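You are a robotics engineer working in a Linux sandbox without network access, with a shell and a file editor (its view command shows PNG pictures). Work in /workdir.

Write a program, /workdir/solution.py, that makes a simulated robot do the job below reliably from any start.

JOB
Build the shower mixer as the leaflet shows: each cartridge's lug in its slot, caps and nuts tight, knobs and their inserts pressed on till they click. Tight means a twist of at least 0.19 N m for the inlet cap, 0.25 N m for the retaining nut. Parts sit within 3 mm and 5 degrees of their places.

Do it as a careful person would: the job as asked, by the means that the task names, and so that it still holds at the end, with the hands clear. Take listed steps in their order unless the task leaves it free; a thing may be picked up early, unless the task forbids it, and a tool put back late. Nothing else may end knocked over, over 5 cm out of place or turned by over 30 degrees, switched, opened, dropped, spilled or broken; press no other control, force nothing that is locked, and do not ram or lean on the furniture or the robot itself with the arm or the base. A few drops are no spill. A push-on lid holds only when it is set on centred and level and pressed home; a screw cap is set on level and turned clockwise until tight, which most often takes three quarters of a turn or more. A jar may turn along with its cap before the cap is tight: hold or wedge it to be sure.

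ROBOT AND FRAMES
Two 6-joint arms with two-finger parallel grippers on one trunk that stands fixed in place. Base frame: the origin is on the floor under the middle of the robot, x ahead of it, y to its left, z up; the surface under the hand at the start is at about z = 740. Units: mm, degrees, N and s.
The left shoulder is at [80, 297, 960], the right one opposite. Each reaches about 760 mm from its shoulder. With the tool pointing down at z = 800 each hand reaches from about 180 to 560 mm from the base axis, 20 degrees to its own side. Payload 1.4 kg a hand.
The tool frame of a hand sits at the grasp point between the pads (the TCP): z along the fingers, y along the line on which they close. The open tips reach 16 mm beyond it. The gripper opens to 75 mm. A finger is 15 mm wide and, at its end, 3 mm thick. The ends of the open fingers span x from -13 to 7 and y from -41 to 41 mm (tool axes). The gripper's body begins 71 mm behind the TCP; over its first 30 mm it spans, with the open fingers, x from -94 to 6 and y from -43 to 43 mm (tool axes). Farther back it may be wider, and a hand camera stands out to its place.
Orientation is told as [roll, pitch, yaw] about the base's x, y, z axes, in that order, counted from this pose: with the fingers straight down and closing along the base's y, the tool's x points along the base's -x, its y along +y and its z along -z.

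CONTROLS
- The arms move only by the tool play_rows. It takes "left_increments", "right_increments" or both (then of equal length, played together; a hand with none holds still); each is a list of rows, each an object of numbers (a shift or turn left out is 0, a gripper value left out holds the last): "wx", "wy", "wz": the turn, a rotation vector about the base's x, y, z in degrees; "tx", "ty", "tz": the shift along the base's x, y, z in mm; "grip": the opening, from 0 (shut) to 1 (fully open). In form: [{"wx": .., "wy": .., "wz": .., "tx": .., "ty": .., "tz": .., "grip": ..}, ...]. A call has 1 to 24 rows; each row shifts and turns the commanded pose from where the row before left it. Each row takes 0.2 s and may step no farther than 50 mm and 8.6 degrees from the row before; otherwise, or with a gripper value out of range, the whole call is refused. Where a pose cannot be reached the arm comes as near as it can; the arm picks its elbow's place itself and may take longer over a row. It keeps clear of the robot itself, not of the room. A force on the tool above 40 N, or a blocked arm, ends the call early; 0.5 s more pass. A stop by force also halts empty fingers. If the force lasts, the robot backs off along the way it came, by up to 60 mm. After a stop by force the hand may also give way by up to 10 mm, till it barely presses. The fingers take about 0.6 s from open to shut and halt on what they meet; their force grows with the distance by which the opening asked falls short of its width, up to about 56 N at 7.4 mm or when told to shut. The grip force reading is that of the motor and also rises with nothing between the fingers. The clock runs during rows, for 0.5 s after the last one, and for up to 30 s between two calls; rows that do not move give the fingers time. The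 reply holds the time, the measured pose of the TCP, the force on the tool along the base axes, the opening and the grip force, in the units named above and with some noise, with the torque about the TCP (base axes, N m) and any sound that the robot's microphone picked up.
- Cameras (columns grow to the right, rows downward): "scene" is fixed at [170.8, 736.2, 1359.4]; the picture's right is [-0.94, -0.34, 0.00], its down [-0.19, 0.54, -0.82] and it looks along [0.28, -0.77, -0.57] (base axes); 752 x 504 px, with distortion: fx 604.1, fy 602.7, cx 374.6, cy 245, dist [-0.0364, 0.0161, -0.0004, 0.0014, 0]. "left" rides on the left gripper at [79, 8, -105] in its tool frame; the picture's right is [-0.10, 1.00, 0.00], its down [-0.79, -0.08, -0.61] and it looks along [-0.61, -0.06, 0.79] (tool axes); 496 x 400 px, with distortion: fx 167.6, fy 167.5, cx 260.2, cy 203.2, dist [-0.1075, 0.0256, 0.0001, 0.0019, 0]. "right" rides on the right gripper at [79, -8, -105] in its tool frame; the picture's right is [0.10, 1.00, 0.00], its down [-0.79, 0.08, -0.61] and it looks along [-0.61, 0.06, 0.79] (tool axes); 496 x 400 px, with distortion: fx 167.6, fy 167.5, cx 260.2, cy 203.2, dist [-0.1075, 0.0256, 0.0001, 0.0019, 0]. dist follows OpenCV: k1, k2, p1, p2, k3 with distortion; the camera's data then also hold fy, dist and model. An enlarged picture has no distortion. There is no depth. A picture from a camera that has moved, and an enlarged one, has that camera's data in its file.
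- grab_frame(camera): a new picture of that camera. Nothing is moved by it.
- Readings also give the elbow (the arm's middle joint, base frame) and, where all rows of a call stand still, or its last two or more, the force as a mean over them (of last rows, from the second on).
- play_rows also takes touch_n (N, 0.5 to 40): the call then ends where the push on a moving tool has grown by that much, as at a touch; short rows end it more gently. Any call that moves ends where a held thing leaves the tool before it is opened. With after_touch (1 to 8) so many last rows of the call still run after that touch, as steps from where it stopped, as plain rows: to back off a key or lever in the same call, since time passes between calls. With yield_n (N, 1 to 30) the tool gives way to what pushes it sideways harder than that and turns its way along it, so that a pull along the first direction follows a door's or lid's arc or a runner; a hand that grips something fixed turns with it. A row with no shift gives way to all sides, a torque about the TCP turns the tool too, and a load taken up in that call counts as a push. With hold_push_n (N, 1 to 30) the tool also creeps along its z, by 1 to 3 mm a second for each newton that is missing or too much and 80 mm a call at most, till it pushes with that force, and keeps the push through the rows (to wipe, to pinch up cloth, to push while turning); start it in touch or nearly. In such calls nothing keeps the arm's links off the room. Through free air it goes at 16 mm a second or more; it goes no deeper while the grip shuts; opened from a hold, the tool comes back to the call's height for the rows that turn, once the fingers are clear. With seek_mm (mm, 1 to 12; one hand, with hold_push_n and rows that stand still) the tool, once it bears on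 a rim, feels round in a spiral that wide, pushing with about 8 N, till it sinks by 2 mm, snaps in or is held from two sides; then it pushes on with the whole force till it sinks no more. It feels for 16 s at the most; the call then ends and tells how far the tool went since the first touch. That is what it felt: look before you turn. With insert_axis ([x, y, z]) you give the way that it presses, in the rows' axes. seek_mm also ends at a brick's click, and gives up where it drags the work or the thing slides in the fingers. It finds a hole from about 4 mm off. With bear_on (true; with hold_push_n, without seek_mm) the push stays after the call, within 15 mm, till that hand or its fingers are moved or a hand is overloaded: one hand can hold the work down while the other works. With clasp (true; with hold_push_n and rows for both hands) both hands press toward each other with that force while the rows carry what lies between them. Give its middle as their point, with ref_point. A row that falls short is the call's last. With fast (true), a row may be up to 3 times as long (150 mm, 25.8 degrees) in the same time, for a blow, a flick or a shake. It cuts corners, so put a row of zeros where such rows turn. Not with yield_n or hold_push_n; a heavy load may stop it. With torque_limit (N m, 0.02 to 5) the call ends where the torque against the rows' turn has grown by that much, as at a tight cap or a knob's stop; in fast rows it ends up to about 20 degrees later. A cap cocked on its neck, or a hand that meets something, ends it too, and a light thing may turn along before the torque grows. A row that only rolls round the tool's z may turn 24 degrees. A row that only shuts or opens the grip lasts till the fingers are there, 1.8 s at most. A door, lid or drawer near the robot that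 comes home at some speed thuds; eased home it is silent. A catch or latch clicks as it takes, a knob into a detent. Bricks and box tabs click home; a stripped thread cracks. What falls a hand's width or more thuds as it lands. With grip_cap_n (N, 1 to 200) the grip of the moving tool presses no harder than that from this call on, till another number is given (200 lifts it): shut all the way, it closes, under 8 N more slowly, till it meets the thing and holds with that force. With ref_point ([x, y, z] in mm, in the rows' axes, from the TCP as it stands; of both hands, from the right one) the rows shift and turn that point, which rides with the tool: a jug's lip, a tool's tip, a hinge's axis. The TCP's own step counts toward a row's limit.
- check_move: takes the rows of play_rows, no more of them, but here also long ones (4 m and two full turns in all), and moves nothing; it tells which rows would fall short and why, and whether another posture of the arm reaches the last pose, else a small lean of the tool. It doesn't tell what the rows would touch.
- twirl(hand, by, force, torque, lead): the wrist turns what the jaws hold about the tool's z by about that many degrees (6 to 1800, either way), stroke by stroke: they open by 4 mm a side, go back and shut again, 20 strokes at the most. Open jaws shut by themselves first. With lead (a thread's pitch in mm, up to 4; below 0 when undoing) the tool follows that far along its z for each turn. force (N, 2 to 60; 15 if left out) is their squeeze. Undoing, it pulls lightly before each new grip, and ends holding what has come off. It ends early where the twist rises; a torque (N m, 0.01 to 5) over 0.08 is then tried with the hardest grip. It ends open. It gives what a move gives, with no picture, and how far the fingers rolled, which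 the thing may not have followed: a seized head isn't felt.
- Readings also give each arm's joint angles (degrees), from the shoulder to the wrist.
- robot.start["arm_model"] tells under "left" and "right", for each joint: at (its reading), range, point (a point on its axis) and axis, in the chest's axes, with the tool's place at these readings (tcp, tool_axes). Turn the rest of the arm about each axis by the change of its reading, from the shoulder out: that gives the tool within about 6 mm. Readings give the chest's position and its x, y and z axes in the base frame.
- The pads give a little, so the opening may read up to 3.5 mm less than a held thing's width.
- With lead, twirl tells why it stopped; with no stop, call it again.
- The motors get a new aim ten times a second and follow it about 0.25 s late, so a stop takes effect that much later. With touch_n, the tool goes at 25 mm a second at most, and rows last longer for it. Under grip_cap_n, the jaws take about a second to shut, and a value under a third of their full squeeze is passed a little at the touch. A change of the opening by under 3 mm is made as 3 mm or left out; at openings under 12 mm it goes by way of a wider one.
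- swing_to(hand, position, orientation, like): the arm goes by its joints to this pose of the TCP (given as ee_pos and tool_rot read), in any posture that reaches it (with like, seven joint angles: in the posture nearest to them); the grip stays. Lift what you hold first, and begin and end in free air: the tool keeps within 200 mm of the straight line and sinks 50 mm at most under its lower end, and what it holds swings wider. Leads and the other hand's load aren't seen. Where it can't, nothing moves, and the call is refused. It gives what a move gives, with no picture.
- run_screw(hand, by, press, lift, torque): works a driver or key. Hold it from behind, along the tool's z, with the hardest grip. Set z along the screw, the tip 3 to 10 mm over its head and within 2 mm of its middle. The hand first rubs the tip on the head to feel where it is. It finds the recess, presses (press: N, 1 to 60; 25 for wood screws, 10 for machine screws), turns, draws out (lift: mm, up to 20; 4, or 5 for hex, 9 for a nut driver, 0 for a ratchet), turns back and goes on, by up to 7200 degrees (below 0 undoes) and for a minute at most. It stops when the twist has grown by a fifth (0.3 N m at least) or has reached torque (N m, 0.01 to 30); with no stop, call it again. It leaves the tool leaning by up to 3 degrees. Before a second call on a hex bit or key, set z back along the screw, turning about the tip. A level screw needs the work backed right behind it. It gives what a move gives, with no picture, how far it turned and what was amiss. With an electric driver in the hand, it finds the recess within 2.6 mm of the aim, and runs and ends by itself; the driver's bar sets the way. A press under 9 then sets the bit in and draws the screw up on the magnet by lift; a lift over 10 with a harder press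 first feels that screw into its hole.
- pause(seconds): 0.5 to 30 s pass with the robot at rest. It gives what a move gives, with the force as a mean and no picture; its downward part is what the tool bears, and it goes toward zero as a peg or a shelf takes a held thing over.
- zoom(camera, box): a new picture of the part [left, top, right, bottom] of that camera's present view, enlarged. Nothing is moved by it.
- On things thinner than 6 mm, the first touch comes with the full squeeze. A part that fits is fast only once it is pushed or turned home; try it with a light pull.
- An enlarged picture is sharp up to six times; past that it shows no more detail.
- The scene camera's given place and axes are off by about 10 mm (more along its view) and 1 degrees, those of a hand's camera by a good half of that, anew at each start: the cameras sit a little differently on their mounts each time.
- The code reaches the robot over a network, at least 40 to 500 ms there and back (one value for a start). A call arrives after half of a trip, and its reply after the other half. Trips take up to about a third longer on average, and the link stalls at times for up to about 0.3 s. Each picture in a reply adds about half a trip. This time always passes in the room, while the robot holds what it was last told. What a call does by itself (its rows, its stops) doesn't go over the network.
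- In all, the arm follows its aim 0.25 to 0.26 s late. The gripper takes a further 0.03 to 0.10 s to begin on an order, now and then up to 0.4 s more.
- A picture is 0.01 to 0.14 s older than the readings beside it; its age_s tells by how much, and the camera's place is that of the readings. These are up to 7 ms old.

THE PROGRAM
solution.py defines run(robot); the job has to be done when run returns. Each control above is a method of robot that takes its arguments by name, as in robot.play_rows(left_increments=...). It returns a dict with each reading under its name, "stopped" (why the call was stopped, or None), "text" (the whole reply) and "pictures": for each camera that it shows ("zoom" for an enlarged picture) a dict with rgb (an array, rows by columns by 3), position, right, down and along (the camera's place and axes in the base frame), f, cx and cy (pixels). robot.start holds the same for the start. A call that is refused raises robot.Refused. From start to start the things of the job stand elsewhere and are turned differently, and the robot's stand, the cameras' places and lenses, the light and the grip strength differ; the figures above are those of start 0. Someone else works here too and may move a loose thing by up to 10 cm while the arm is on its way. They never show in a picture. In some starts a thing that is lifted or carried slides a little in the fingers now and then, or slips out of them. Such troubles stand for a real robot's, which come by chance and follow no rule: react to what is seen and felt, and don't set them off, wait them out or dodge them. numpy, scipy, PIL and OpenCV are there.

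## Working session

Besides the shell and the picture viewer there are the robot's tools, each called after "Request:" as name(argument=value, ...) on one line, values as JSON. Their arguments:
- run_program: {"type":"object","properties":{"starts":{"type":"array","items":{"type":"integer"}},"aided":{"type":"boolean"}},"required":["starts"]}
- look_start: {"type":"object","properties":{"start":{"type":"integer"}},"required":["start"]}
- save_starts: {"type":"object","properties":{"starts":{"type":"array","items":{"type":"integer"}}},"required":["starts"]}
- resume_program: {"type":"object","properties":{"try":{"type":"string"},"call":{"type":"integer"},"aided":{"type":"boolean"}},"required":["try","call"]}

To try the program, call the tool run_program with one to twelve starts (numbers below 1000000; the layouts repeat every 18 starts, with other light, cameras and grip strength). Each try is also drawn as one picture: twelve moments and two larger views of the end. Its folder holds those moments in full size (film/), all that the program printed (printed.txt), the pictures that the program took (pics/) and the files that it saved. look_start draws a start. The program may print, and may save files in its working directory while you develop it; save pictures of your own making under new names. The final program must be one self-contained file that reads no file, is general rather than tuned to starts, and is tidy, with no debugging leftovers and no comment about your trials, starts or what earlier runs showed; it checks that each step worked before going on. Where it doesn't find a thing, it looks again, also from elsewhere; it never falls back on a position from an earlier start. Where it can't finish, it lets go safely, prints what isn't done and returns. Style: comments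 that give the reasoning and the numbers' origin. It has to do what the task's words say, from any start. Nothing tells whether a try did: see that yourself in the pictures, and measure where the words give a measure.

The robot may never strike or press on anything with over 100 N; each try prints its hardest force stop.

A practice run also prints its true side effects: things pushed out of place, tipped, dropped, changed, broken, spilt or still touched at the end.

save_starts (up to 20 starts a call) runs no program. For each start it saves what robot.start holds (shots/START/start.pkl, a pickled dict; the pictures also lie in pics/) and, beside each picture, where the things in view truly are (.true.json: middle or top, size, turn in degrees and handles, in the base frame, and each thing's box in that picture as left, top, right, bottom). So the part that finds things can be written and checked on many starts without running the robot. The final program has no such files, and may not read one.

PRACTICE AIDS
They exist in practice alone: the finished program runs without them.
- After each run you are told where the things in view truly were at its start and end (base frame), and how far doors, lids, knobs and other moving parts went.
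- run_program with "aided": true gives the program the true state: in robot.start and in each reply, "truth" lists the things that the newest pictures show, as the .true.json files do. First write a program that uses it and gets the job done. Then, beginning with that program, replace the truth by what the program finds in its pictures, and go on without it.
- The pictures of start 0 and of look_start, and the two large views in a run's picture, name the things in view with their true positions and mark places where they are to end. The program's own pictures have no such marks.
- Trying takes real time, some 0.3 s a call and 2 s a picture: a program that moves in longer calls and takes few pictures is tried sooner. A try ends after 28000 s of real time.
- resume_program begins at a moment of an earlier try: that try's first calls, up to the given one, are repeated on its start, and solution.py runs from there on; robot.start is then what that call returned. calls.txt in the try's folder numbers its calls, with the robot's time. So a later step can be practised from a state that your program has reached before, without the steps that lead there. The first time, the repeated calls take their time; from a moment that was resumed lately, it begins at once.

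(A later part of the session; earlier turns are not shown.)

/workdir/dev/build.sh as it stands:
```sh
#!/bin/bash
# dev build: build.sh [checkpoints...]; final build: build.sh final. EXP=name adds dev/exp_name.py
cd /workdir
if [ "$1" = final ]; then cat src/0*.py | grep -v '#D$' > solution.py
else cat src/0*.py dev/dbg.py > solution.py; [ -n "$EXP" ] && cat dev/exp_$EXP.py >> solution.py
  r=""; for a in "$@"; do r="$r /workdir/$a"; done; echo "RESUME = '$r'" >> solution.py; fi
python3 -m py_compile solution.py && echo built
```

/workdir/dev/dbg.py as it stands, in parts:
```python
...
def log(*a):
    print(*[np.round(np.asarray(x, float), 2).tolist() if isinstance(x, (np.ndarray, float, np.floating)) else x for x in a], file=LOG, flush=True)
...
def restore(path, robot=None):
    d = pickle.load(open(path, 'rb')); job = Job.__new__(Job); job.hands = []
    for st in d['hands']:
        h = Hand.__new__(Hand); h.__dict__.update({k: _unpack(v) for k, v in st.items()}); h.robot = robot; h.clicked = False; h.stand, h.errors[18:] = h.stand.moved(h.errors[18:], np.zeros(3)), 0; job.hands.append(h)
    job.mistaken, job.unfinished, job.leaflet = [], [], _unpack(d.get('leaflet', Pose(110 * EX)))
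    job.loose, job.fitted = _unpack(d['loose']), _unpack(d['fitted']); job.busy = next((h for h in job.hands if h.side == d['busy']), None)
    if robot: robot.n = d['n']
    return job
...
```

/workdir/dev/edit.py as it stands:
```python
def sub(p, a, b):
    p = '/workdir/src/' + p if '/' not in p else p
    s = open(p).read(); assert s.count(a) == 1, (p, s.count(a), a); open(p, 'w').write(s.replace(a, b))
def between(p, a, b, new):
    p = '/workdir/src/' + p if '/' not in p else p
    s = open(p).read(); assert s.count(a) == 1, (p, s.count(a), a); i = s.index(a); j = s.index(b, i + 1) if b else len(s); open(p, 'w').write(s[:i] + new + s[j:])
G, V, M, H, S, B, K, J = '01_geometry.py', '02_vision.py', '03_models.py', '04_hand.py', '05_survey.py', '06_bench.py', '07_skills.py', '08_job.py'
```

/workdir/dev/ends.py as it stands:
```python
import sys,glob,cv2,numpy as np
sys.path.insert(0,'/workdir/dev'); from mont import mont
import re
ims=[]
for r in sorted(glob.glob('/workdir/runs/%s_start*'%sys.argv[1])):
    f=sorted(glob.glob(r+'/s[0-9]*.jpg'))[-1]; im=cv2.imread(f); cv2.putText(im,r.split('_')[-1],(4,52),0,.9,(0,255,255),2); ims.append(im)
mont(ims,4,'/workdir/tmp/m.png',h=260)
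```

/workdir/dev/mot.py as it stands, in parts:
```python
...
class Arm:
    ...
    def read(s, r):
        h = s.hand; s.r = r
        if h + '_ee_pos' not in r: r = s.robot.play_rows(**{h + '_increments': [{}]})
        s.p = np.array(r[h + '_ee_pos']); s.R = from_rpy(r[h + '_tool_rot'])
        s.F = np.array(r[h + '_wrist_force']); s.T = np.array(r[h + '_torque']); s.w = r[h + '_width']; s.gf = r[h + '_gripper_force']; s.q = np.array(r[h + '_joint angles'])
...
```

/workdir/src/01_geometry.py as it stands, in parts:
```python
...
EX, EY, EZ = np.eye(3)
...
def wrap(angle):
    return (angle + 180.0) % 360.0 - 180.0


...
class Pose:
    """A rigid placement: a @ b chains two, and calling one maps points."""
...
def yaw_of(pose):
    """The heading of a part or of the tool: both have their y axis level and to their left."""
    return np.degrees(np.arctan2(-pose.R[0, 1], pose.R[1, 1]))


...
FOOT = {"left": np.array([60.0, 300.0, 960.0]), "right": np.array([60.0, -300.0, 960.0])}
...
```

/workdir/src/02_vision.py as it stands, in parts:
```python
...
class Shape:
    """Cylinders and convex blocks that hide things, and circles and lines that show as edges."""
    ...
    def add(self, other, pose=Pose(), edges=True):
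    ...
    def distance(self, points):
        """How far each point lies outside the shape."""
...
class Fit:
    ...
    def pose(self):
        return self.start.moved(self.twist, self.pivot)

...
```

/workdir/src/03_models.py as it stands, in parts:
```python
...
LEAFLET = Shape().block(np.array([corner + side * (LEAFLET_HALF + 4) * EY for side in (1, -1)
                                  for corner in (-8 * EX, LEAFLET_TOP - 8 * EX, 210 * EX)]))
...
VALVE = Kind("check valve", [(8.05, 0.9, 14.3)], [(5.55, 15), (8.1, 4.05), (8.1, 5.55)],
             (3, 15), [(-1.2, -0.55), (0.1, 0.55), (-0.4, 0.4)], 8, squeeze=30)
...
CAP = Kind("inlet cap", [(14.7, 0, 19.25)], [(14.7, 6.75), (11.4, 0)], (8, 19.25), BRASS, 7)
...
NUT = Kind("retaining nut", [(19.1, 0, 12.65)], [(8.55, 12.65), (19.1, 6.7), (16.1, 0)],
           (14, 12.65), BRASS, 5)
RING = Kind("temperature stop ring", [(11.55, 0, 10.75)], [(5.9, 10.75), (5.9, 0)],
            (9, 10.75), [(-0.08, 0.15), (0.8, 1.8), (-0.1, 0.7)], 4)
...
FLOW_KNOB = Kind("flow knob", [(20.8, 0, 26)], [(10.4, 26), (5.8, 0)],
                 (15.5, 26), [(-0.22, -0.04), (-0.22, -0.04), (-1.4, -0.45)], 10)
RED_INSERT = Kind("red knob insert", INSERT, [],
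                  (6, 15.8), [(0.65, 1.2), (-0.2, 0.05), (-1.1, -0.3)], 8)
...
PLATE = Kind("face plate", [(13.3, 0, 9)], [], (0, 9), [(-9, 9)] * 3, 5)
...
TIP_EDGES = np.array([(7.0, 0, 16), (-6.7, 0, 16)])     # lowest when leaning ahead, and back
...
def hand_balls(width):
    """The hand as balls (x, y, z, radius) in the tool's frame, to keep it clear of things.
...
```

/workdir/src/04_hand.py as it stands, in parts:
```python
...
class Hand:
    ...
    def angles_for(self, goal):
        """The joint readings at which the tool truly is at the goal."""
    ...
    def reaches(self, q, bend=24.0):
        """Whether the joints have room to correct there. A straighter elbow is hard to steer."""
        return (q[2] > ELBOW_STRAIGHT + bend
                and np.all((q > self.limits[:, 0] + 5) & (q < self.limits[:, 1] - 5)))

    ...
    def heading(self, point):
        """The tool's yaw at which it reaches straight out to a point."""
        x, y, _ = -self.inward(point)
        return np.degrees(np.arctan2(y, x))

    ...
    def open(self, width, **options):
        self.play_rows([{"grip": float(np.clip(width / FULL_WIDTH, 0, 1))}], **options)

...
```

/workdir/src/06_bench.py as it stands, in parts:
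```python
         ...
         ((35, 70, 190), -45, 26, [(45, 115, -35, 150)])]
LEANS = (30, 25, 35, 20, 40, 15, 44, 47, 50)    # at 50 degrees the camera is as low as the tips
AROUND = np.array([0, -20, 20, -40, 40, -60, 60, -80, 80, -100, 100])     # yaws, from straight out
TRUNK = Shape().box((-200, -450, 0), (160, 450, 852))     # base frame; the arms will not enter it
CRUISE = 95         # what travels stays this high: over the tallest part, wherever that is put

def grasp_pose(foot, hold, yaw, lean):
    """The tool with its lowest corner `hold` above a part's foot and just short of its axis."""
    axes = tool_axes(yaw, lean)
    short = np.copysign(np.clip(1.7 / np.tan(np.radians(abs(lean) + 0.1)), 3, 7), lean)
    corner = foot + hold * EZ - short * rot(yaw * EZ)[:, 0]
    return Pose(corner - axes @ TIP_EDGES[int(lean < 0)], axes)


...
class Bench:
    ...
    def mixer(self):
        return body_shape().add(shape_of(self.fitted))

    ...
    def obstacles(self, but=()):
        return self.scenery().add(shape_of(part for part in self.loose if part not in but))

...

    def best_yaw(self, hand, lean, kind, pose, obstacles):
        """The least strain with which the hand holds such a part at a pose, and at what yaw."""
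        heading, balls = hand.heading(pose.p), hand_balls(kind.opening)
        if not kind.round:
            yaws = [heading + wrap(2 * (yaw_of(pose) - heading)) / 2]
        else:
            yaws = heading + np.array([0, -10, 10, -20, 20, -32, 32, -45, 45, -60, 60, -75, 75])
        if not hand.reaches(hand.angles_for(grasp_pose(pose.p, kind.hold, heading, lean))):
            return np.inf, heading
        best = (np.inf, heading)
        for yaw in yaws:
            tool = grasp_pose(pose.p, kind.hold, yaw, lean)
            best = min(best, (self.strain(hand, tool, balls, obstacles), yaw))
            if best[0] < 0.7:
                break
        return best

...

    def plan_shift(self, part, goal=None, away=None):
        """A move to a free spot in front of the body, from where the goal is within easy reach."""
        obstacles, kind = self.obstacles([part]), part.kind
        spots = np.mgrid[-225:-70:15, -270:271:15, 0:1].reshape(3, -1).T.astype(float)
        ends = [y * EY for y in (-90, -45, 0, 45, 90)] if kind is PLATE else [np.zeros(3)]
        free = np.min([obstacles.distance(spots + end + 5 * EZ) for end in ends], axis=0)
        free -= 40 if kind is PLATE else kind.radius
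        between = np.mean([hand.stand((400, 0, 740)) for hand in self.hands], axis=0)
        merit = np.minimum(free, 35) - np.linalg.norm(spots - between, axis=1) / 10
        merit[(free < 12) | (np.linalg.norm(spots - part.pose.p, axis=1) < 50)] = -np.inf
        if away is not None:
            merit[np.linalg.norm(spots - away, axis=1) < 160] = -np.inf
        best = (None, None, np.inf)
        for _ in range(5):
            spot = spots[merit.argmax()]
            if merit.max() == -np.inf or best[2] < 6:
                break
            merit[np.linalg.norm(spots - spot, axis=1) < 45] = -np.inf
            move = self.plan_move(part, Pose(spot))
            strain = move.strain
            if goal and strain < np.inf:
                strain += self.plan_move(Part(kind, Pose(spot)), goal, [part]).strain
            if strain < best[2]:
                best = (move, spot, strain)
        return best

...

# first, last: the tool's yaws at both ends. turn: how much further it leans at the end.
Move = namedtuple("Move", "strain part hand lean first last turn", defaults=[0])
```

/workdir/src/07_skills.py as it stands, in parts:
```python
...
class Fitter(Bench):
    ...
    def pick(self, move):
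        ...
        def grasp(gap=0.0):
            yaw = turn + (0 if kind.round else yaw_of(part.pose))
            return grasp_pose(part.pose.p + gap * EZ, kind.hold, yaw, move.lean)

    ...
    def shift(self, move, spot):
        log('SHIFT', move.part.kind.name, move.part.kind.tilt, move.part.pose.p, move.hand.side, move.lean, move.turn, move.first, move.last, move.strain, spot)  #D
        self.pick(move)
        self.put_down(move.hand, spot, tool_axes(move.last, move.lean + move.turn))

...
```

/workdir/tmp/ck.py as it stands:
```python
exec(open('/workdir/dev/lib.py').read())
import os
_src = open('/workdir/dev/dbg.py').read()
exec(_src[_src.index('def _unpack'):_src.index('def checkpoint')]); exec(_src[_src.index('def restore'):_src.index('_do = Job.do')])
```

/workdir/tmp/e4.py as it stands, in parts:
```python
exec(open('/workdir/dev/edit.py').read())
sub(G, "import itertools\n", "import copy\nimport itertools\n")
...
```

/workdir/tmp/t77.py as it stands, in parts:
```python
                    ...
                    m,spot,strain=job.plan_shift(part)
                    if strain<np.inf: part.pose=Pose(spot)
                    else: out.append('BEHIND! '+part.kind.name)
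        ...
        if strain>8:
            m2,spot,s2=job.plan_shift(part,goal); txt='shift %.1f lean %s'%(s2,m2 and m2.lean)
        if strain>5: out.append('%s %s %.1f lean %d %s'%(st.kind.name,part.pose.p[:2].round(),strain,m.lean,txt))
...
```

```bash
cd /workdir; cat > tmp/t78.py <<'EOF'
exec(open('/workdir/tmp/ck.py').read())
f3=sorted(glob.glob('/workdir/runs/0[5-9]*_start3/ck0.pkl'))[-1]; print(f3)
for f,kind in ((f3,VALVE),('/workdir/runs/069_start31/ck6.pkl',NUT)):
    job=restore(f); part=min([p for p in job.loose if p.kind is kind],key=lambda p:abs(p.pose.p[0]-65)+abs(p.pose.p[1]+30)); print(part.pose.p,job.leaflet.p,yaw_of(job.leaflet))
    balls=hand_balls(kind.opening); leaf=Shape().add(LEAFLET,job.leaflet); mix=job.mixer()
    for h in job.hands:
      for lean in (25,30,35,40,44,47):
        row=[]
        for dy in (-45,-32,-20,0,20,32,45):
            t=grasp_pose(part.pose.p,kind.hold,h.heading(part.pose.p)+dy,lean)
            if not h.reaches(h.angles_for(t)): row.append('   --    '); continue
            a=leaf.distance(t(balls[:,:3]))-balls[:,3]; b=mix.distance(t(balls[:,:3]))-balls[:,3]
            row.append('%4.0f/%4.0f'%(a.min(),b.min()))
        print(h.side,lean,round(h.heading(part.pose.p)),row)
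EOF
python3 tmp/t78.py
```

```text
/workdir/runs/054_start3/ck0.pkl
[ 63.2  -27.18  -0.  ] [110.   0.   0.] -0.0
left 25 -25 ['   --    ', '   --    ', '   --    ', '   --    ', '   --    ', '   --    ', '   --    ']
left 30 -25 ['   --    ', '   --    ', '   --    ', '   --    ', '   --    ', '   --    ', '   --    ']
left 35 -25 ['   --    ', '   --    ', '   --    ', '   --    ', '   --    ', '   --    ', '   --    ']
left 40 -25 ['   --    ', '   --    ', '   --    ', '  29/  -3', '   --    ', '   --    ', '   --    ']
left 44 -25 ['   --    ', '   --    ', '  27/ -16', '  30/  -6', '  35/  -2', '   --    ', '   --    ']
left 47 -25 ['   --    ', '  26/ -31', '  27/ -21', '  31/  -7', '  36/  -3', '  35/  -1', '   --    ']
right 25 27 ['   --    ', '   --    ', '   --    ', '   --    ', '   --    ', '   --    ', '   --    ']
right 30 27 ['   --    ', '   --    ', '   --    ', '   --    ', '   --    ', '   --    ', '   --    ']
right 35 27 ['   --    ', '   --    ', '   --    ', '   --    ', '   --    ', '   --    ', '   --    ']
right 40 27 ['   --    ', '   --    ', '   --    ', '   --    ', '   --    ', '   --    ', '   --    ']
right 44 27 ['   --    ', '   --    ', '  34/   1', '  30/  -2', '  26/  -7', '   --    ', '   --    ']
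right 47 27 ['   --    ', '   --    ', '  35/  -1', '  30/  -4', '  27/  -9', '   --    ', '   --    ']
[ 68.63 -42.59   0.  ] [116.   6.   0.] -0.0
left 25 -28 ['   --    ', '   --    ', '   --    ', '   --    ', '   --    ', '   --    ', '   --    ']
left 30 -28 ['   --    ', '   --    ', '   --    ', '   --    ', '   --    ', '   --    ', '   --    ']
left 35 -28 ['   --    ', '   --    ', '   --    ', '   --    ', '   --    ', '   --    ', '   --    ']
left 40 -28 ['   --    ', '   --    ', '   --    ', '  23/  -2', '   --    ', '   --    ', '   --    ']
left 44 -28 ['   --    ', '  16/ -30', '  18/ -10', '  24/  -3', '  32/  -9', '   --    ', '   --    ']
left 47 -28 ['   --    ', '  16/ -33', '  19/ -11', '  25/  -7', '  33/  -6', '  34/   1', '   --    ']
right 25 28 ['   --    ', '   --    ', '   --    ', '   --    ', '   --    ', '   --    ', '   --    ']
right 30 28 ['   --    ', '   --    ', '   --    ', '   --    ', '   --    ', '   --    ', '   --    ']
right 35 28 ['   --    ', '   --    ', '   --    ', '   --    ', '   --    ', '   --    ', '   --    ']
right 40 28 ['   --    ', '   --    ', '  31/   2', '  23/  -4', '  17/  -8', '   --    ', '   --    ']
right 44 28 ['   --    ', '  34/  -6', '  32/   1', '  24/  -5', '  18/ -10', '  16/  -7', '   --    ']
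right 47 28 ['   --    ', '  34/  -6', '  33/  -1', '  25/  -7', '  19/ -10', '  16/  -7', '   --    ']
```

```bash
cd /workdir; cat > tmp/t79.py <<'EOF'
exec(open('/workdir/tmp/ck.py').read())
for s in (31,30):
  job=restore('/workdir/runs/069_start%d/ck0.pkl'%s); job.loose=[]; ob=job.obstacles(); print('start',s,[h.stand(FOOT[h.side]) for h in job.hands])
  for kind,x,lift in ((VALVE,60,2.5),(NUT,69,3.5),(RING,62,3),(RED_INSERT,62,2),(CAP,65,7),(FLOW_KNOB,71,8)):
    for l in (0,lift):
        row=[]
        for y in range(-140,141,20):
            row.append(min(job.best_yaw(h,lean,kind,Pose((x,y,l)),ob)[0]+((lean-30)/10)**2 for h in job.hands for lean in (30,35,40,44,47)))
        print('%-12s'%kind.name[:12],l,np.array(row).round(0))
EOF
timeout 550 python3 tmp/t79.py; python3 - <<'EOF'
exec(open('/workdir/tmp/ck.py').read())
out=[]
for s in range(18):
    fs=sorted(glob.glob('/workdir/runs/0[5-9]*_start*/ck0.pkl'))
    for f in fs[::-1]:
        if int(f.split('start')[1].split('/')[0])%18==s:
            try: job=restore(f)
            except Exception: continue
            out+=[(s,p.kind.name[:10],p.pose.p[:2].round().tolist()) for p in job.loose if p.pose.p[0]>30 and abs(p.pose.p[1])<175]; break
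print(out)
EOF
```

```text
start 31 [array([-509.27,  255.28,  222.24]), array([-510.48, -337.35,  225.8 ])]
check valve  0 [ 3.  5. inf inf inf inf inf inf inf inf  5.  5.  4.  3.  2.]
check valve  2.5 [ 3.  3.  4.  6. inf inf inf inf  4.  3.  3.  3.  3.  3.  2.]
retaining nu 0 [2. 3. 4. 6. 6. 9. 6. 5. 3. 3. 2. 2. 2. 1. 1.]
retaining nu 3.5 [2. 3. 4. 5. 5. 5. 5. 4. 3. 2. 2. 2. 2. 1. 1.]
temperature  0 [ 4.  5.  6. inf inf inf inf inf  5.  5.  5.  4.  4.  3.  2.]
temperature  3 [ 3.  4.  5. inf inf inf inf  6.  5.  4.  4.  4.  4.  2.  2.]
red knob ins 0 [ 3.  4.  5. inf inf inf inf  6.  5.  4.  4.  4.  4.  2.  2.]
red knob ins 2 [ 3.  4.  4.  6. inf  6.  8.  5.  4.  4.  4.  3.  3.  2.  1.]
inlet cap    0 [ 3.  3.  4.  7. inf  6. inf inf  4.  3.  3.  3.  2.  2.  2.]
inlet cap    7 [2. 2. 3. 5. 5. 4. 5. 5. 3. 2. 2. 2. 1. 1. 1.]
flow knob    0 [2. 2. 3. 4. 5. 5. 4. 3. 3. 2. 2. 1. 1. 1. 1.]
flow knob    8 [1. 2. 2. 3. 3. 4. 3. 2. 2. 1. 1. 1. 1. 1. 1.]
start 30 [array([-529.89,  449.09,  219.15]), array([-514.12, -132.71,  220.91])]
check valve  0 [ 1.  3.  4.  4.  4.  4.  4.  4.  5.  5.  5. inf inf  5.  2.]
check valve  2.5 [1. 2. 2. 3. 2. 2. 2. 3. 3. 3. 3. 4. 4. 5. 2.]
retaining nu 0 [1. 1. 1. 2. 2. 1. 1. 2. 2. 3. 3. 3. 4. 3. 4.]
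retaining nu 3.5 [1. 1. 1. 1. 1. 1. 1. 2. 2. 2. 2. 3. 4. 3. 4.]
temperature  0 [1. 3. 3. 4. 4. 4. 4. 4. 4. 5. 5. 5. 6. 5. 2.]
temperature  3 [1. 2. 3. 4. 3. 3. 3. 3. 4. 4. 4. 4. 5. 3. 2.]
red knob ins 0 [1. 1. 3. 4. 3. 3. 3. 3. 4. 4. 4. 4. 5. 3. 2.]
red knob ins 2 [1. 1. 3. 3. 3. 3. 3. 3. 3. 3. 3. 4. 4. 3. 2.]
inlet cap    0 [1. 2. 2. 2. 2. 2. 2. 2. 2. 3. 3. 3. 4. 3. 3.]
inlet cap    7 [1. 1. 1. 1. 1. 1. 1. 1. 2. 2. 2. 2. 3. 2. 2.]
flow knob    0 [1. 1. 1. 1. 1. 1. 1. 1. 1. 2. 2. 2. 3. 2. 4.]
flow knob    8 [1. 1. 1. 1. 1. 1. 1. 1. 1. 1. 1. 2. 2. 2. 3.]
[(0, 'diverter c', [72.0, -16.0]), (1, 'check valv', [68.0, -39.0]), (2, 'diverter c', [67.0, -115.0]), (2, 'inlet cap', [68.0, 48.0]), (3, 'check valv', [63.0, -27.0]), (4, 'thermostat', [73.0, -13.0]), (5, 'retaining ', [42.0, 162.0]), (5, 'inlet cap', [76.0, 8.0]), (5, 'inlet cap', [69.0, -62.0]), (6, 'diverter c', [66.0, 123.0]), (7, 'inlet filt', [70.0, -139.0]), (8, 'thermostat', [68.0, -30.0]), (9, 'diverter c', [73.0, -42.0]), (13, 'retaining ', [69.0, -43.0]), (15, 'temperatur', [78.0, 50.0]), (16, 'diverter c', [71.0, 6.0]), (17, 'diverter c', [80.0, -35.0]), (17, 'blue knob ', [65.0, -154.0])]
```

```bash
cd /workdir; cat > tmp/e.py <<'EOF'
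exec(open('/workdir/dev/edit.py').read())
between(B, "    def best_yaw(self", "    def plan_shift(", '''    def best_yaw(self, hand, lean, kind, pose, obstacles, beyond):
        """The least strain with which the hand holds such a part at a pose, and at what yaw."""
        heading, balls = hand.heading(pose.p), hand_balls(kind.opening)
        if not hand.reaches(hand.angles_for(grasp_pose(pose.p, kind.hold, heading, lean, beyond))):
            return np.inf, heading
        best = (np.inf, heading)
        for aside in ASIDE if kind.round else [wrap(2 * (yaw_of(pose) - heading)) / 2]:
            tool = grasp_pose(pose.p, kind.hold, heading + aside, lean, beyond)
            best = min(best, (self.strain(hand, tool, balls, obstacles), heading + aside))
            if best[0] < 0.7:
                break
        return best

    def plan_move(self, part, goal, but=(), beyond=0):
        """The easiest way for one hand to take a part to a pose. A part stays upright, so the
        hand leans the same at both ends."""
        obstacles = self.obstacles([part, *but])
        best = Move(np.inf, part, None, 0, 0, 0)
        for lean, hand in itertools.product(LEANS, self.hands):
            strain, yaws = ((lean - 30) / 10) ** 2 + beyond / 2, []
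            for pose in (part.pose, goal):
                if strain < best.strain:
                    more, yaw = self.best_yaw(hand, lean, part.kind, pose, obstacles, beyond)
                    strain, yaws = strain + more, yaws + [yaw]
            if strain < best.strain:
                best = Move(strain, part, hand, lean, *yaws, beyond=beyond)
        return best

''')
sub(B, '''            move = self.plan_move(part, Pose(spot))
''', '''            move = self.plan_move(part, Pose(spot))
            if move.strain > 5 and kind is not PLATE:
                # Just behind the body, the fingers clear it only if they pinch with their corners.
                move = min(move, self.plan_move(part, Pose(spot), beyond=4), key=lambda m: m.strain)
''')
sub(B, '''def grasp_pose(foot, hold, yaw, lean):
    """The tool with its lowest corner `hold` above a part's foot and just short of its axis."""
''', '''def grasp_pose(foot, hold, yaw, lean, beyond=0):
    """The tool with its lowest corner `hold` above a part's foot and just short of its axis.

    `beyond` slides it further ahead, along the fingers' ends.
    """
''')
sub(B, "return Pose(corner - axes @ TIP_EDGES[int(lean < 0)], axes)", "return Pose(corner - axes @ (TIP_EDGES[int(lean < 0)] + beyond * EX), axes)")
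sub(B, '''AROUND = np.array([0, -20, 20, -40, 40, -60, 60, -80, 80, -100, 100])     # yaws, from straight out
''', '''# The tool's yaws that are tried, from straight out: to hold a standing part, and a fallen one.
ASIDE = [0] + [way * yaw for yaw in (7, 14, 20, 26, 34, 45, 60, 75) for way in (-1, 1)]
AROUND = np.array([0, -20, 20, -40, 40, -60, 60, -80, 80, -100, 100])
''')
sub(B, "LEANS = (30, 25, 35, 20, 40, 15, 44, 47, 50)    #", "LEANS = (30, 25, 35, 20, 38, 41, 15, 44, 47, 50)    #")
between(B, "# first, last: the tool's yaws", None, '''# first, last: the tool's yaws at both ends. turn: how much further it leans at the end.
# beyond: see grasp_pose.
Move = namedtuple("Move", "strain part hand lean first last turn beyond", defaults=[0, 0])

''')
sub(K, "return grasp_pose(part.pose.p + gap * EZ, kind.hold, yaw, move.lean)", "return grasp_pose(part.pose.p + gap * EZ, kind.hold, yaw, move.lean, move.beyond)")
sub(K, "move.lean, move.turn, move.first, move.last, move.strain, spot)", "move.lean, move.turn, move.first, move.last, move.strain, spot, 'beyond', move.beyond)")
EOF
python3 tmp/e.py; sed -i "s/txt='shift %.1f lean %s'%(s2,m2 and m2.lean)/txt='shift %.1f lean %s b%s'%(s2,m2 and m2.lean,m2 and m2.beyond)/; s/if strain<np.inf: part.pose=Pose(spot)/if strain<np.inf: part.pose=Pose(spot); out+=['behind %s %.1f b%d'%(part.kind.name,strain,m.beyond)]*int(strain>4)/" tmp/t77.py; timeout 500 python3 tmp/t77.py; cat > tmp/t79.py <<'EOF'
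exec(open('/workdir/tmp/ck.py').read())
for s in (31,):
  job=restore('/workdir/runs/069_start%d/ck0.pkl'%s); job.loose=[]; ob=job.obstacles()
  for kind,x in ((VALVE,60),(VALVE,64),(RING,62),(RED_INSERT,62),(CAP,65)):
    for l in (4,):
        row=[]
        for y in range(-100,61,10):
            row.append(min(job.best_yaw(h,lean,kind,Pose((x,y,0)),ob,l)[0]+((lean-30)/10)**2 for h in job.hands for lean in (35,38,41,44,47)))
        print('%-12s'%kind.name[:12],l,np.array(row).round(0))
EOF
python3 tmp/t79.py
```

```text
[0, 2, 3, 4, 5, 6, 7, 8, 9, 10, 11, 12, 13, 14, 15, 16, 17]
0 5 []
2 5 []
3 7 ['check valve [ 63. -27.] inf lean 0 shift 9.1 lean 44 b4']
4 5 []
5 5 ['behind retaining nut 4.1 b0']
6 5 []
7 6 []
8 6 []
9 7 []
10 4 []
11 6 []
12 5 ['temperature stop ring [132. 289.] 10.0 lean 50 shift 9.4 lean 50 b0']
13 7 ['behind retaining nut 7.0 b4']
14 6 []
15 5 []
16 6 []
17 6 []
check valve  4 [4. 4. 5. 5. 5. 6. 6. 6. 5. 5. 5. 4. 4. 3. 3. 3. 3.]
check valve  4 [3. 3. 4. 4. 5. 5. 5. 5. 4. 4. 4. 3. 3. 2. 2. 2. 2.]
temperature  4 [4. 5. 5. 6. 5. 7. 6. 6. 6. 5. 5. 4. 4. 3. 3. 3. 3.]
red knob ins 4 [3. 4. 4. 5. 6. 5. 5. 5. 6. 4. 4. 4. 3. 3. 2. 2. 2.]
inlet cap    4 [3. 4. 4. 4. 5. 6. 5. 5. 5. 4. 3. 3. 3. 2. 2. 2. 2.]
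```

```bash
cd /workdir; dev/build.sh
```

```text
built
```

Request:
run_program(starts=[21,48,49,19,23,33,22])

```text
start 21: the program ran to its end; ended at 2275 s after 1398 calls; force stops 0; side effects: none; picture: runs/071_start21/film.png
truly, at the start (base frame, mm): check valve middle [625.0, 294.0, 748.0], turned 44.0 degrees; inlet filter middle [327.0, 3.0, 747.0], turned 143.0 degrees; check valve middle [632.0, 13.0, 748.0], turned 25.0 degrees; inlet filter middle [475.0, 257.0, 747.0], turned -87.0 degrees; thermostatic cartridge middle [494.0, 44.0, 780.0], turned 130.0 degrees; trim sleeve middle [556.0, 251.0, 761.0], turned 29.0 degrees; diverter cartridge middle [677.0, -209.0, 774.0], turned -166.0 degrees; trim sleeve middle [541.0, -267.0, 761.0], turned -92.0 degrees; temperature stop ring middle [622.0, 216.0, 745.0], turned 93.0 degrees; face plate middle [412.0, 40.0, 744.0], turned -82.0 degrees; inlet cap middle [488.0, -139.0, 750.0], turned 80.0 degrees; inlet cap middle [368.0, -199.0, 750.0], turned -91.0 degrees; retaining nut middle [482.0, 201.0, 746.0], turned 120.0 degrees; temperature knob middle [414.0, 285.0, 756.0], turned 10.0 degrees; knob insert middle [358.0, 214.0, 748.0], turned -16.0 degrees; retaining nut middle [570.0, -189.0, 746.0], turned -180.0 degrees
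truly, at the end (base frame, mm): inlet filter middle [569.0, -55.0, 788.0], turned 111.0 degrees; inlet filter middle [569.0, 134.0, 788.0], turned -100.0 degrees; thermostatic cartridge middle [568.0, 77.0, 806.0], turned -88.0 degrees; trim sleeve middle [571.0, 77.0, 809.0], turned 11.0 degrees; diverter cartridge middle [568.0, 3.0, 812.0], turned -91.0 degrees; trim sleeve middle [571.0, 3.0, 809.0], turned -65.0 degrees; temperature stop ring middle [570.0, 77.0, 816.0], turned 76.0 degrees; face plate middle [572.0, 39.0, 818.0], turned -90.0 degrees; inlet cap middle [570.0, 134.0, 799.0], turned 107.0 degrees; inlet cap middle [570.0, -54.0, 799.0], turned -82.0 degrees; retaining nut middle [570.0, 77.0, 804.0], turned 107.0 degrees; temperature knob middle [570.0, 77.0, 847.0], turned -11.0 degrees; knob insert middle [570.0, 77.0, 864.0], turned -24.0 degrees; retaining nut middle [570.0, 3.0, 804.0], turned -159.0 degrees; flow knob middle [569.0, 3.0, 844.0], turned -2.0 degrees; knob insert middle [569.0, 3.0, 858.0], turned -5.0 degrees

start 48: the program ran to its end; ended at 2317 s after 1500 calls; force stops 0; side effects: none; picture: runs/071_start48/film.png
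truly, at the start (base frame, mm): check valve middle [463.0, -14.0, 748.0], turned 18.0 degrees; inlet filter middle [518.0, -445.0, 747.0], turned 167.0 degrees; check valve middle [379.0, -33.0, 748.0], turned -57.0 degrees; inlet filter middle [457.0, -331.0, 747.0], turned -37.0 degrees; thermostatic cartridge middle [370.0, -132.0, 780.0], turned -162.0 degrees; trim sleeve middle [582.0, 68.0, 761.0], turned -73.0 degrees; diverter cartridge middle [670.0, -420.0, 774.0], turned 111.0 degrees; trim sleeve middle [310.0, -439.0, 761.0], turned 123.0 degrees; temperature stop ring middle [701.0, 124.0, 745.0], turned -76.0 degrees; face plate middle [450.0, -160.0, 744.0], turned -90.0 degrees; inlet cap middle [371.0, -324.0, 750.0], turned -147.0 degrees; inlet cap middle [310.0, -31.0, 750.0], turned 101.0 degrees; retaining nut middle [501.0, 136.0, 746.0], turned -79.0 degrees; temperature knob middle [449.0, 56.0, 756.0], turned -49.0 degrees; knob insert middle [510.0, -76.0, 748.0], turned 12.0 degrees; retaining nut middle [512.0, -364.0, 746.0], turned -13.0 degrees
truly, at the end (base frame, mm): check valve middle [570.0, -66.0, 774.0], turned 8.0 degrees; inlet filter middle [570.0, -254.0, 788.0], turned -169.0 degrees; check valve middle [570.0, -254.0, 774.0], turned -85.0 degrees; inlet filter middle [570.0, -66.0, 788.0], turned -10.0 degrees; thermostatic cartridge middle [568.0, -123.0, 806.0], turned -91.0 degrees; trim sleeve middle [571.0, -123.0, 809.0], turned -117.0 degrees; diverter cartridge middle [568.0, -197.0, 812.0], turned -92.0 degrees; trim sleeve middle [570.0, -197.0, 809.0], turned 169.0 degrees; temperature stop ring middle [570.0, -123.0, 816.0], turned -121.0 degrees; face plate middle [571.0, -159.0, 819.0], turned -90.0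 degrees; inlet cap middle [570.0, -254.0, 799.0], turned -139.0 degrees; inlet cap middle [570.0, -66.0, 799.0], turned 81.0 degrees; retaining nut middle [570.0, -123.0, 804.0], turned -105.0 degrees; temperature knob middle [569.0, -123.0, 847.0], turned -92.0 degrees; knob insert middle [569.0, -123.0, 864.0], turned 29.0 degrees; retaining nut middle [570.0, -197.0, 804.0], turned 8.0 degrees

start 49: the program ran to its end; ended at 2861 s after 1853 calls; force stops 0; side effects: none; picture: runs/071_start49/film.png
truly, at the start (base frame, mm): check valve middle [332.0, -16.0, 748.0], turned 89.0 degrees; inlet filter middle [567.0, 209.0, 747.0], turned -12.0 degrees; check valve middle [471.0, -86.0, 748.0], turned -136.0 degrees; inlet filter middle [394.0, -156.0, 747.0], turned -35.0 degrees; thermostatic cartridge middle [451.0, 326.0, 780.0], turned 75.0 degrees; trim sleeve middle [625.0, 258.0, 761.0], turned 179.0 degrees; diverter cartridge middle [351.0, -213.0, 774.0], turned 59.0 degrees; trim sleeve middle [595.0, -151.0, 761.0], turned -153.0 degrees; temperature stop ring middle [428.0, 259.0, 745.0], turned 95.0 degrees; face plate middle [443.0, 89.0, 744.0], turned -95.0 degrees; inlet cap middle [343.0, 112.0, 750.0], turned -46.0 degrees; inlet cap middle [360.0, -59.0, 750.0], turned -162.0 degrees; retaining nut middle [359.0, 242.0, 746.0], turned 111.0 degrees; temperature knob middle [701.0, 313.0, 756.0], turned -47.0 degrees; knob insert middle [548.0, 296.0, 748.0], turned 120.0 degrees; retaining nut middle [637.0, -2.0, 746.0], turned 65.0 degrees
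truly, at the end (base frame, mm): check valve middle [570.0, 134.0, 774.0], turned 121.0 degrees; inlet filter middle [570.0, 134.0, 789.0], turned -26.0 degrees; check valve middle [570.0, -54.0, 774.0], turned -138.0 degrees; inlet filter middle [570.0, -54.0, 788.0], turned -20.0 degrees; thermostatic cartridge middle [568.0, 77.0, 806.0], turned -90.0 degrees; trim sleeve middle [571.0, 76.0, 809.0], turned 158.0 degrees; diverter cartridge middle [568.0, 3.0, 812.0], turned -91.0 degrees; trim sleeve middle [570.0, 2.0, 809.0], turned -136.0 degrees; temperature stop ring middle [570.0, 77.0, 816.0], turned 77.0 degrees; face plate middle [571.0, 39.0, 818.0], turned -91.0 degrees; inlet cap middle [570.0, 134.0, 799.0], turned -23.0 degrees; inlet cap middle [570.0, -54.0, 799.0], turned -177.0 degrees; retaining nut middle [570.0, 77.0, 804.0], turned 95.0 degrees; temperature knob middle [712.0, 305.0, 756.0], turned -47.0 degrees; knob insert middle [579.0, 65.0, 837.0], turned 85.0 degrees; retaining nut middle [570.0, 3.0, 804.0], turned 91.0 degrees

start 19: the program ran to its end; ended at 1952 s after 1210 calls; force stops 0; side effects: none; picture: runs/071_start19/film.png
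truly, at the start (base frame, mm): check valve middle [587.0, -49.0, 748.0], turned -37.0 degrees; inlet filter middle [295.0, 68.0, 747.0], turned -144.0 degrees; check valve middle [505.0, 279.0, 748.0], turned -19.0 degrees; inlet filter middle [358.0, 154.0, 747.0], turned 105.0 degrees; thermostatic cartridge middle [617.0, 290.0, 780.0], turned 101.0 degrees; trim sleeve middle [322.0, 253.0, 761.0], turned -141.0 degrees; diverter cartridge middle [349.0, -132.0, 774.0], turned 76.0 degrees; trim sleeve middle [418.0, -178.0, 761.0], turned -86.0 degrees; temperature stop ring middle [316.0, 4.0, 745.0], turned -165.0 degrees; face plate middle [417.0, 5.0, 744.0], turned -90.0 degrees; inlet cap middle [368.0, -267.0, 750.0], turned -32.0 degrees; inlet cap middle [326.0, -67.0, 750.0], turned 88.0 degrees; retaining nut middle [592.0, 228.0, 746.0], turned 86.0 degrees; temperature knob middle [446.0, 242.0, 756.0], turned 83.0 degrees; knob insert middle [357.0, 114.0, 748.0], turned 2.0 degrees; retaining nut middle [440.0, -240.0, 746.0], turned 85.0 degrees
truly, at the end (base frame, mm): check valve middle [519.0, -104.0, 774.0], turned -27.0 degrees; inlet filter middle [520.0, -104.0, 789.0], turned -177.0 degrees; check valve middle [520.0, 84.0, 774.0], turned -88.0 degrees; inlet filter middle [520.0, 83.0, 788.0], turned 112.0 degrees; thermostatic cartridge middle [518.0, 27.0, 806.0], turned -88.0 degrees; trim sleeve middle [520.0, 28.0, 809.0], turned -171.0 degrees; diverter cartridge middle [518.0, -48.0, 812.0], turned -89.0 degrees; trim sleeve middle [520.0, -46.0, 809.0], turned -76.0 degrees; temperature stop ring middle [519.0, 28.0, 816.0], turned -149.0 degrees; face plate middle [521.0, -9.0, 818.0], turned -90.0 degrees; inlet cap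 middle [520.0, -104.0, 799.0], turned -10.0 degrees; inlet cap middle [520.0, 84.0, 799.0], turned 119.0 degrees; retaining nut middle [520.0, 27.0, 804.0], turned 62.0 degrees; temperature knob middle [520.0, 27.0, 847.0], turned 61.0 degrees; knob insert middle [520.0, 27.0, 864.0], turned 3.0 degrees; retaining nut middle [520.0, -47.0, 804.0], turned 90.0 degrees

start 23: the program ran to its end; ended at 2783 s after 1609 calls; force stops 0; side effects: none; picture: runs/071_start23/film.png
truly, at the start (base frame, mm): check valve middle [512.0, 193.0, 748.0], turned 2.0 degrees; inlet filter middle [416.0, -331.0, 747.0], turned 8.0 degrees; check valve middle [547.0, 122.0, 748.0], turned -6.0 degrees; inlet filter middle [331.0, -43.0, 747.0], turned 118.0 degrees; thermostatic cartridge middle [482.0, 48.0, 780.0], turned -83.0 degrees; trim sleeve middle [687.0, 232.0, 761.0], turned 107.0 degrees; diverter cartridge middle [362.0, -207.0, 774.0], turned -5.0 degrees; trim sleeve middle [524.0, -334.0, 761.0], turned 15.0 degrees; temperature stop ring middle [407.0, 207.0, 745.0], turned -89.0 degrees; face plate middle [441.0, -131.0, 744.0], turned -85.0 degrees; inlet cap middle [643.0, -52.0, 750.0], turned 114.0 degrees; inlet cap middle [638.0, -122.0, 750.0], turned -128.0 degrees; retaining nut middle [612.0, 100.0, 746.0], turned 157.0 degrees; temperature knob middle [475.0, 126.0, 756.0], turned -43.0 degrees; knob insert middle [614.0, 192.0, 748.0], turned 120.0 degrees; retaining nut middle [629.0, -267.0, 746.0], turned 112.0 degrees
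truly, at the end (base frame, mm): check valve middle [570.0, 34.0, 774.0], turned -15.0 degrees; inlet filter middle [570.0, -154.0, 788.0], turned 43.0 degrees; check valve middle [569.0, -154.0, 774.0], turned -21.0 degrees; inlet filter middle [570.0, 34.0, 788.0], turned 160.0 degrees; thermostatic cartridge middle [569.0, -23.0, 806.0], turned -90.0 degrees; trim sleeve middle [571.0, -23.0, 809.0], turned 57.0 degrees; diverter cartridge middle [568.0, -97.0, 812.0], turned -90.0 degrees; trim sleeve middle [571.0, -97.0, 809.0], turned 169.0 degrees; temperature stop ring middle [570.0, -23.0, 816.0], turned -117.0 degrees; face plate middle [572.0, -60.0, 818.0], turned -91.0 degrees; inlet cap middle [570.0, 34.0, 799.0], turned 148.0 degrees; inlet cap middle [570.0, -154.0, 799.0], turned -111.0 degrees; retaining nut middle [570.0, -23.0, 804.0], turned 113.0 degrees; temperature knob middle [571.0, -23.0, 847.0], turned -61.0 degrees; knob insert middle [571.0, -23.0, 864.0], turned 101.0 degrees; retaining nut middle [570.0, -97.0, 804.0], turned 133.0 degrees

start 33: the program ran to its end; ended at 1824 s after 1178 calls; force stops 0; side effects: none; picture: runs/071_start33/film.png
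truly, at the start (base frame, mm): check valve middle [489.0, 306.0, 748.0], turned -24.0 degrees; inlet filter middle [335.0, 277.0, 747.0], turned 165.0 degrees; check valve middle [296.0, -86.0, 748.0], turned 166.0 degrees; inlet filter middle [374.0, 357.0, 747.0], turned 119.0 degrees; thermostatic cartridge middle [432.0, 267.0, 780.0], turned 172.0 degrees; trim sleeve middle [327.0, 221.0, 761.0], turned -108.0 degrees; diverter cartridge middle [548.0, -114.0, 774.0], turned -116.0 degrees; trim sleeve middle [498.0, -196.0, 761.0], turned -41.0 degrees; temperature stop ring middle [596.0, 140.0, 745.0], turned 92.0 degrees; face plate middle [411.0, 33.0, 744.0], turned 97.0 degrees; inlet cap middle [418.0, 210.0, 750.0], turned 153.0 degrees; inlet cap middle [306.0, -8.0, 750.0], turned 67.0 degrees; retaining nut middle [558.0, 275.0, 746.0], turned 110.0 degrees; temperature knob middle [594.0, 356.0, 756.0], turned 67.0 degrees; knob insert middle [464.0, 382.0, 748.0], turned -20.0 degrees; retaining nut middle [304.0, -146.0, 746.0], turned -119.0 degrees
truly, at the end (base frame, mm): check valve middle [520.0, 184.0, 774.0], turned -42.0 degrees; inlet filter middle [519.0, -4.0, 789.0], turned 125.0 degrees; check valve middle [520.0, -4.0, 774.0], turned 175.0 degrees; inlet filter middle [520.0, 184.0, 789.0], turned 82.0 degrees; thermostatic cartridge middle [518.0, 127.0, 806.0], turned -91.0 degrees; trim sleeve middle [521.0, 127.0, 809.0], turned -112.0 degrees; diverter cartridge middle [518.0, 53.0, 812.0], turned -91.0 degrees; trim sleeve middle [520.0, 54.0, 809.0], turned -17.0 degrees; temperature stop ring middle [519.0, 127.0, 816.0], turned 81.0 degrees; face plate middle [521.0, 91.0, 818.0], turned 89.0 degrees; inlet cap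 middle [520.0, 184.0, 799.0], turned 157.0 degrees; inlet cap middle [520.0, -4.0, 799.0], turned 86.0 degrees; retaining nut middle [520.0, 127.0, 804.0], turned 93.0 degrees; temperature knob middle [520.0, 127.0, 847.0], turned 41.0 degrees; knob insert middle [520.0, 127.0, 864.0], turned -55.0 degrees; retaining nut middle [520.0, 53.0, 804.0], turned -89.0 degrees

start 22: the program ran to its end; ended at 2094 s after 1291 calls; force stops 0; side effects: none; picture: runs/071_start22/film.png
truly, at the start (base frame, mm): check valve middle [448.0, -94.0, 748.0], turned 103.0 degrees; inlet filter middle [345.0, 154.0, 747.0], turned -66.0 degrees; check valve middle [416.0, 242.0, 748.0], turned 51.0 degrees; inlet filter middle [430.0, -199.0, 747.0], turned -176.0 degrees; thermostatic cartridge middle [640.0, 27.0, 780.0], turned -5.0 degrees; trim sleeve middle [635.0, 284.0, 761.0], turned -92.0 degrees; diverter cartridge middle [387.0, -113.0, 774.0], turned 34.0 degrees; trim sleeve middle [622.0, -227.0, 761.0], turned -150.0 degrees; temperature stop ring middle [428.0, 334.0, 745.0], turned -56.0 degrees; face plate middle [444.0, 71.0, 744.0], turned -89.0 degrees; inlet cap middle [345.0, 102.0, 750.0], turned -18.0 degrees; inlet cap middle [345.0, 274.0, 750.0], turned -26.0 degrees; retaining nut middle [493.0, 227.0, 746.0], turned 85.0 degrees; temperature knob middle [525.0, 327.0, 756.0], turned -27.0 degrees; knob insert middle [586.0, 226.0, 748.0], turned 58.0 degrees; retaining nut middle [364.0, -268.0, 746.0], turned -150.0 degrees
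truly, at the end (base frame, mm): check valve middle [570.0, -54.0, 774.0], turned 99.0 degrees; inlet filter middle [570.0, 135.0, 789.0], turned -66.0 degrees; check valve middle [570.0, 134.0, 774.0], turned 37.0 degrees; inlet filter middle [570.0, -54.0, 788.0], turned -173.0 degrees; thermostatic cartridge middle [568.0, 77.0, 806.0], turned -88.0 degrees; trim sleeve middle [571.0, 77.0, 809.0], turned -115.0 degrees; diverter cartridge middle [568.0, 3.0, 812.0], turned -89.0 degrees; trim sleeve middle [570.0, 3.0, 809.0], turned -125.0 degrees; temperature stop ring middle [569.0, 78.0, 816.0], turned -69.0 degrees; face plate middle [571.0, 40.0, 818.0], turned -91.0 degrees; inlet cap middle [570.0, -54.0, 799.0], turned -51.0 degrees; inlet cap middle [570.0, 134.0, 799.0], turned -39.0 degrees; retaining nut middle [570.0, 77.0, 804.0], turned 75.0 degrees; temperature knob middle [569.0, 77.0, 847.0], turned -74.0 degrees; knob insert middle [569.0, 77.0, 864.0], turned 42.0 degrees; retaining nut middle [570.0, 3.0, 804.0], turned -117.0 degrees
```

```bash
cd /workdir; cat > dev/ov.sh <<'EOF'
#!/bin/bash
for r in runs/$1_*; do echo "## $r"; grep -a -E 'GIVE UP|CRASH|TROUBLE|ALL DONE|leant|MOVED|^END|Hopeless|missing \[.+\]|LEVEL|CLEAR|UNSTEER|anew|SHIFT' $r/log.txt | grep -v '  STOP' | cut -c1-${W:-150}; done
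EOF
chmod +x dev/ov.sh; dev/ov.sh 071; python3 dev/ends.py 071
```

```text
## runs/071_start19
ALL DONE 1210 1952.4
## runs/071_start21
SHIFT check valve 0 [63.01, -27.04, 0.0] right 44 0 13.36 38.91 8.25 [-225.0, -90.0, 0.0] beyond 4
  seen anew inlet filter 0 0.61 [-210.96, -115.7, 0.0] -0.0
MOVED
   UNSTEERED [-3.95, -1.11, -3.79] 0.84
ALL DONE 1398 2274.8
## runs/071_start22
  seen anew temperature stop ring 0 0.74 [-171.76, 218.43, 0.0] 0.0
MOVED
ALL DONE 1291 2093.5
## runs/071_start23
TROUBLE the check valve would not go into its place T 
TROUBLE the left arm was stopped on its way T 
SHIFT retaining nut 0 [42.81, 160.41, 0.0] left 38 0 -64.54 -34.33 4.6 [-165.0, 120.0, 0.0] beyond 0
  seen anew red knob insert 0 0.56 [-28.45, 237.4, 0.0] -0.0
MOVED
GIVE UP thermostatic cartridge T 
TROUBLE the retaining nut has swung round in the fingers T 
 LEVEL 20.69 [-200.0, 180.0, 0.0]
TROUBLE the right arm was stopped on its way T 
SHIFT trim sleeve 90 [-65.16, -300.07, 0.0] right -26 70 -108.88 58.94 3.95 [-215.0, 270.0, 0.0] beyond 0
  seen anew trim sleeve 0 0.71 [-212.71, 270.29, 0.0] 0.0
ALL DONE 1609 2783.2
## runs/071_start33
SHIFT temperature stop ring 0 [78.28, 49.83, 0.0] left 30 0 -9.34 -47.73 0.52 [-180.0, -105.0, 0.0] beyond 0
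ALL DONE 1178 1823.4
## runs/071_start48
TROUBLE the temperature stop ring would not go into its place T 
CLEAR temperature stop ring [127.83, 283.6, 0.0]
SHIFT trim sleeve 0 [7.8, 228.59, 0.0] left 30 0 -22.86 -39.42 0.28 [-195.0, 180.0, 0.0] beyond 0
TROUBLE the right arm was stopped on its way T 
found [] missing ['temperature knob']
ALL DONE 1500 2317.3
## runs/071_start49
SHIFT retaining nut 0 [68.61, -42.05, 0.0] right 41 0 1.61 46.8 5.81 [-225.0, -45.0, 0.0] beyond 0
TROUBLE the temperature knob would not go into its place T 
TROUBLE the temperature knob has swung round in the fingers T 
TROUBLE the temperature knob would not go into its place T 
GIVE UP temperature knob T 
found [] missing ['red knob insert']
found [] missing ['red knob insert']
found [] missing ['red knob insert']
found [] missing ['red knob insert']
found [] missing ['red knob insert']
found [] missing ['red knob insert']
CRASH Traceback (most recent call last):
    raise Hopeless(f"no {kind.name} was found")
<run_path>.Hopeless: no red knob insert was found
GIVE UP red knob insert T 
ALL DONE 1853 2861.0
```

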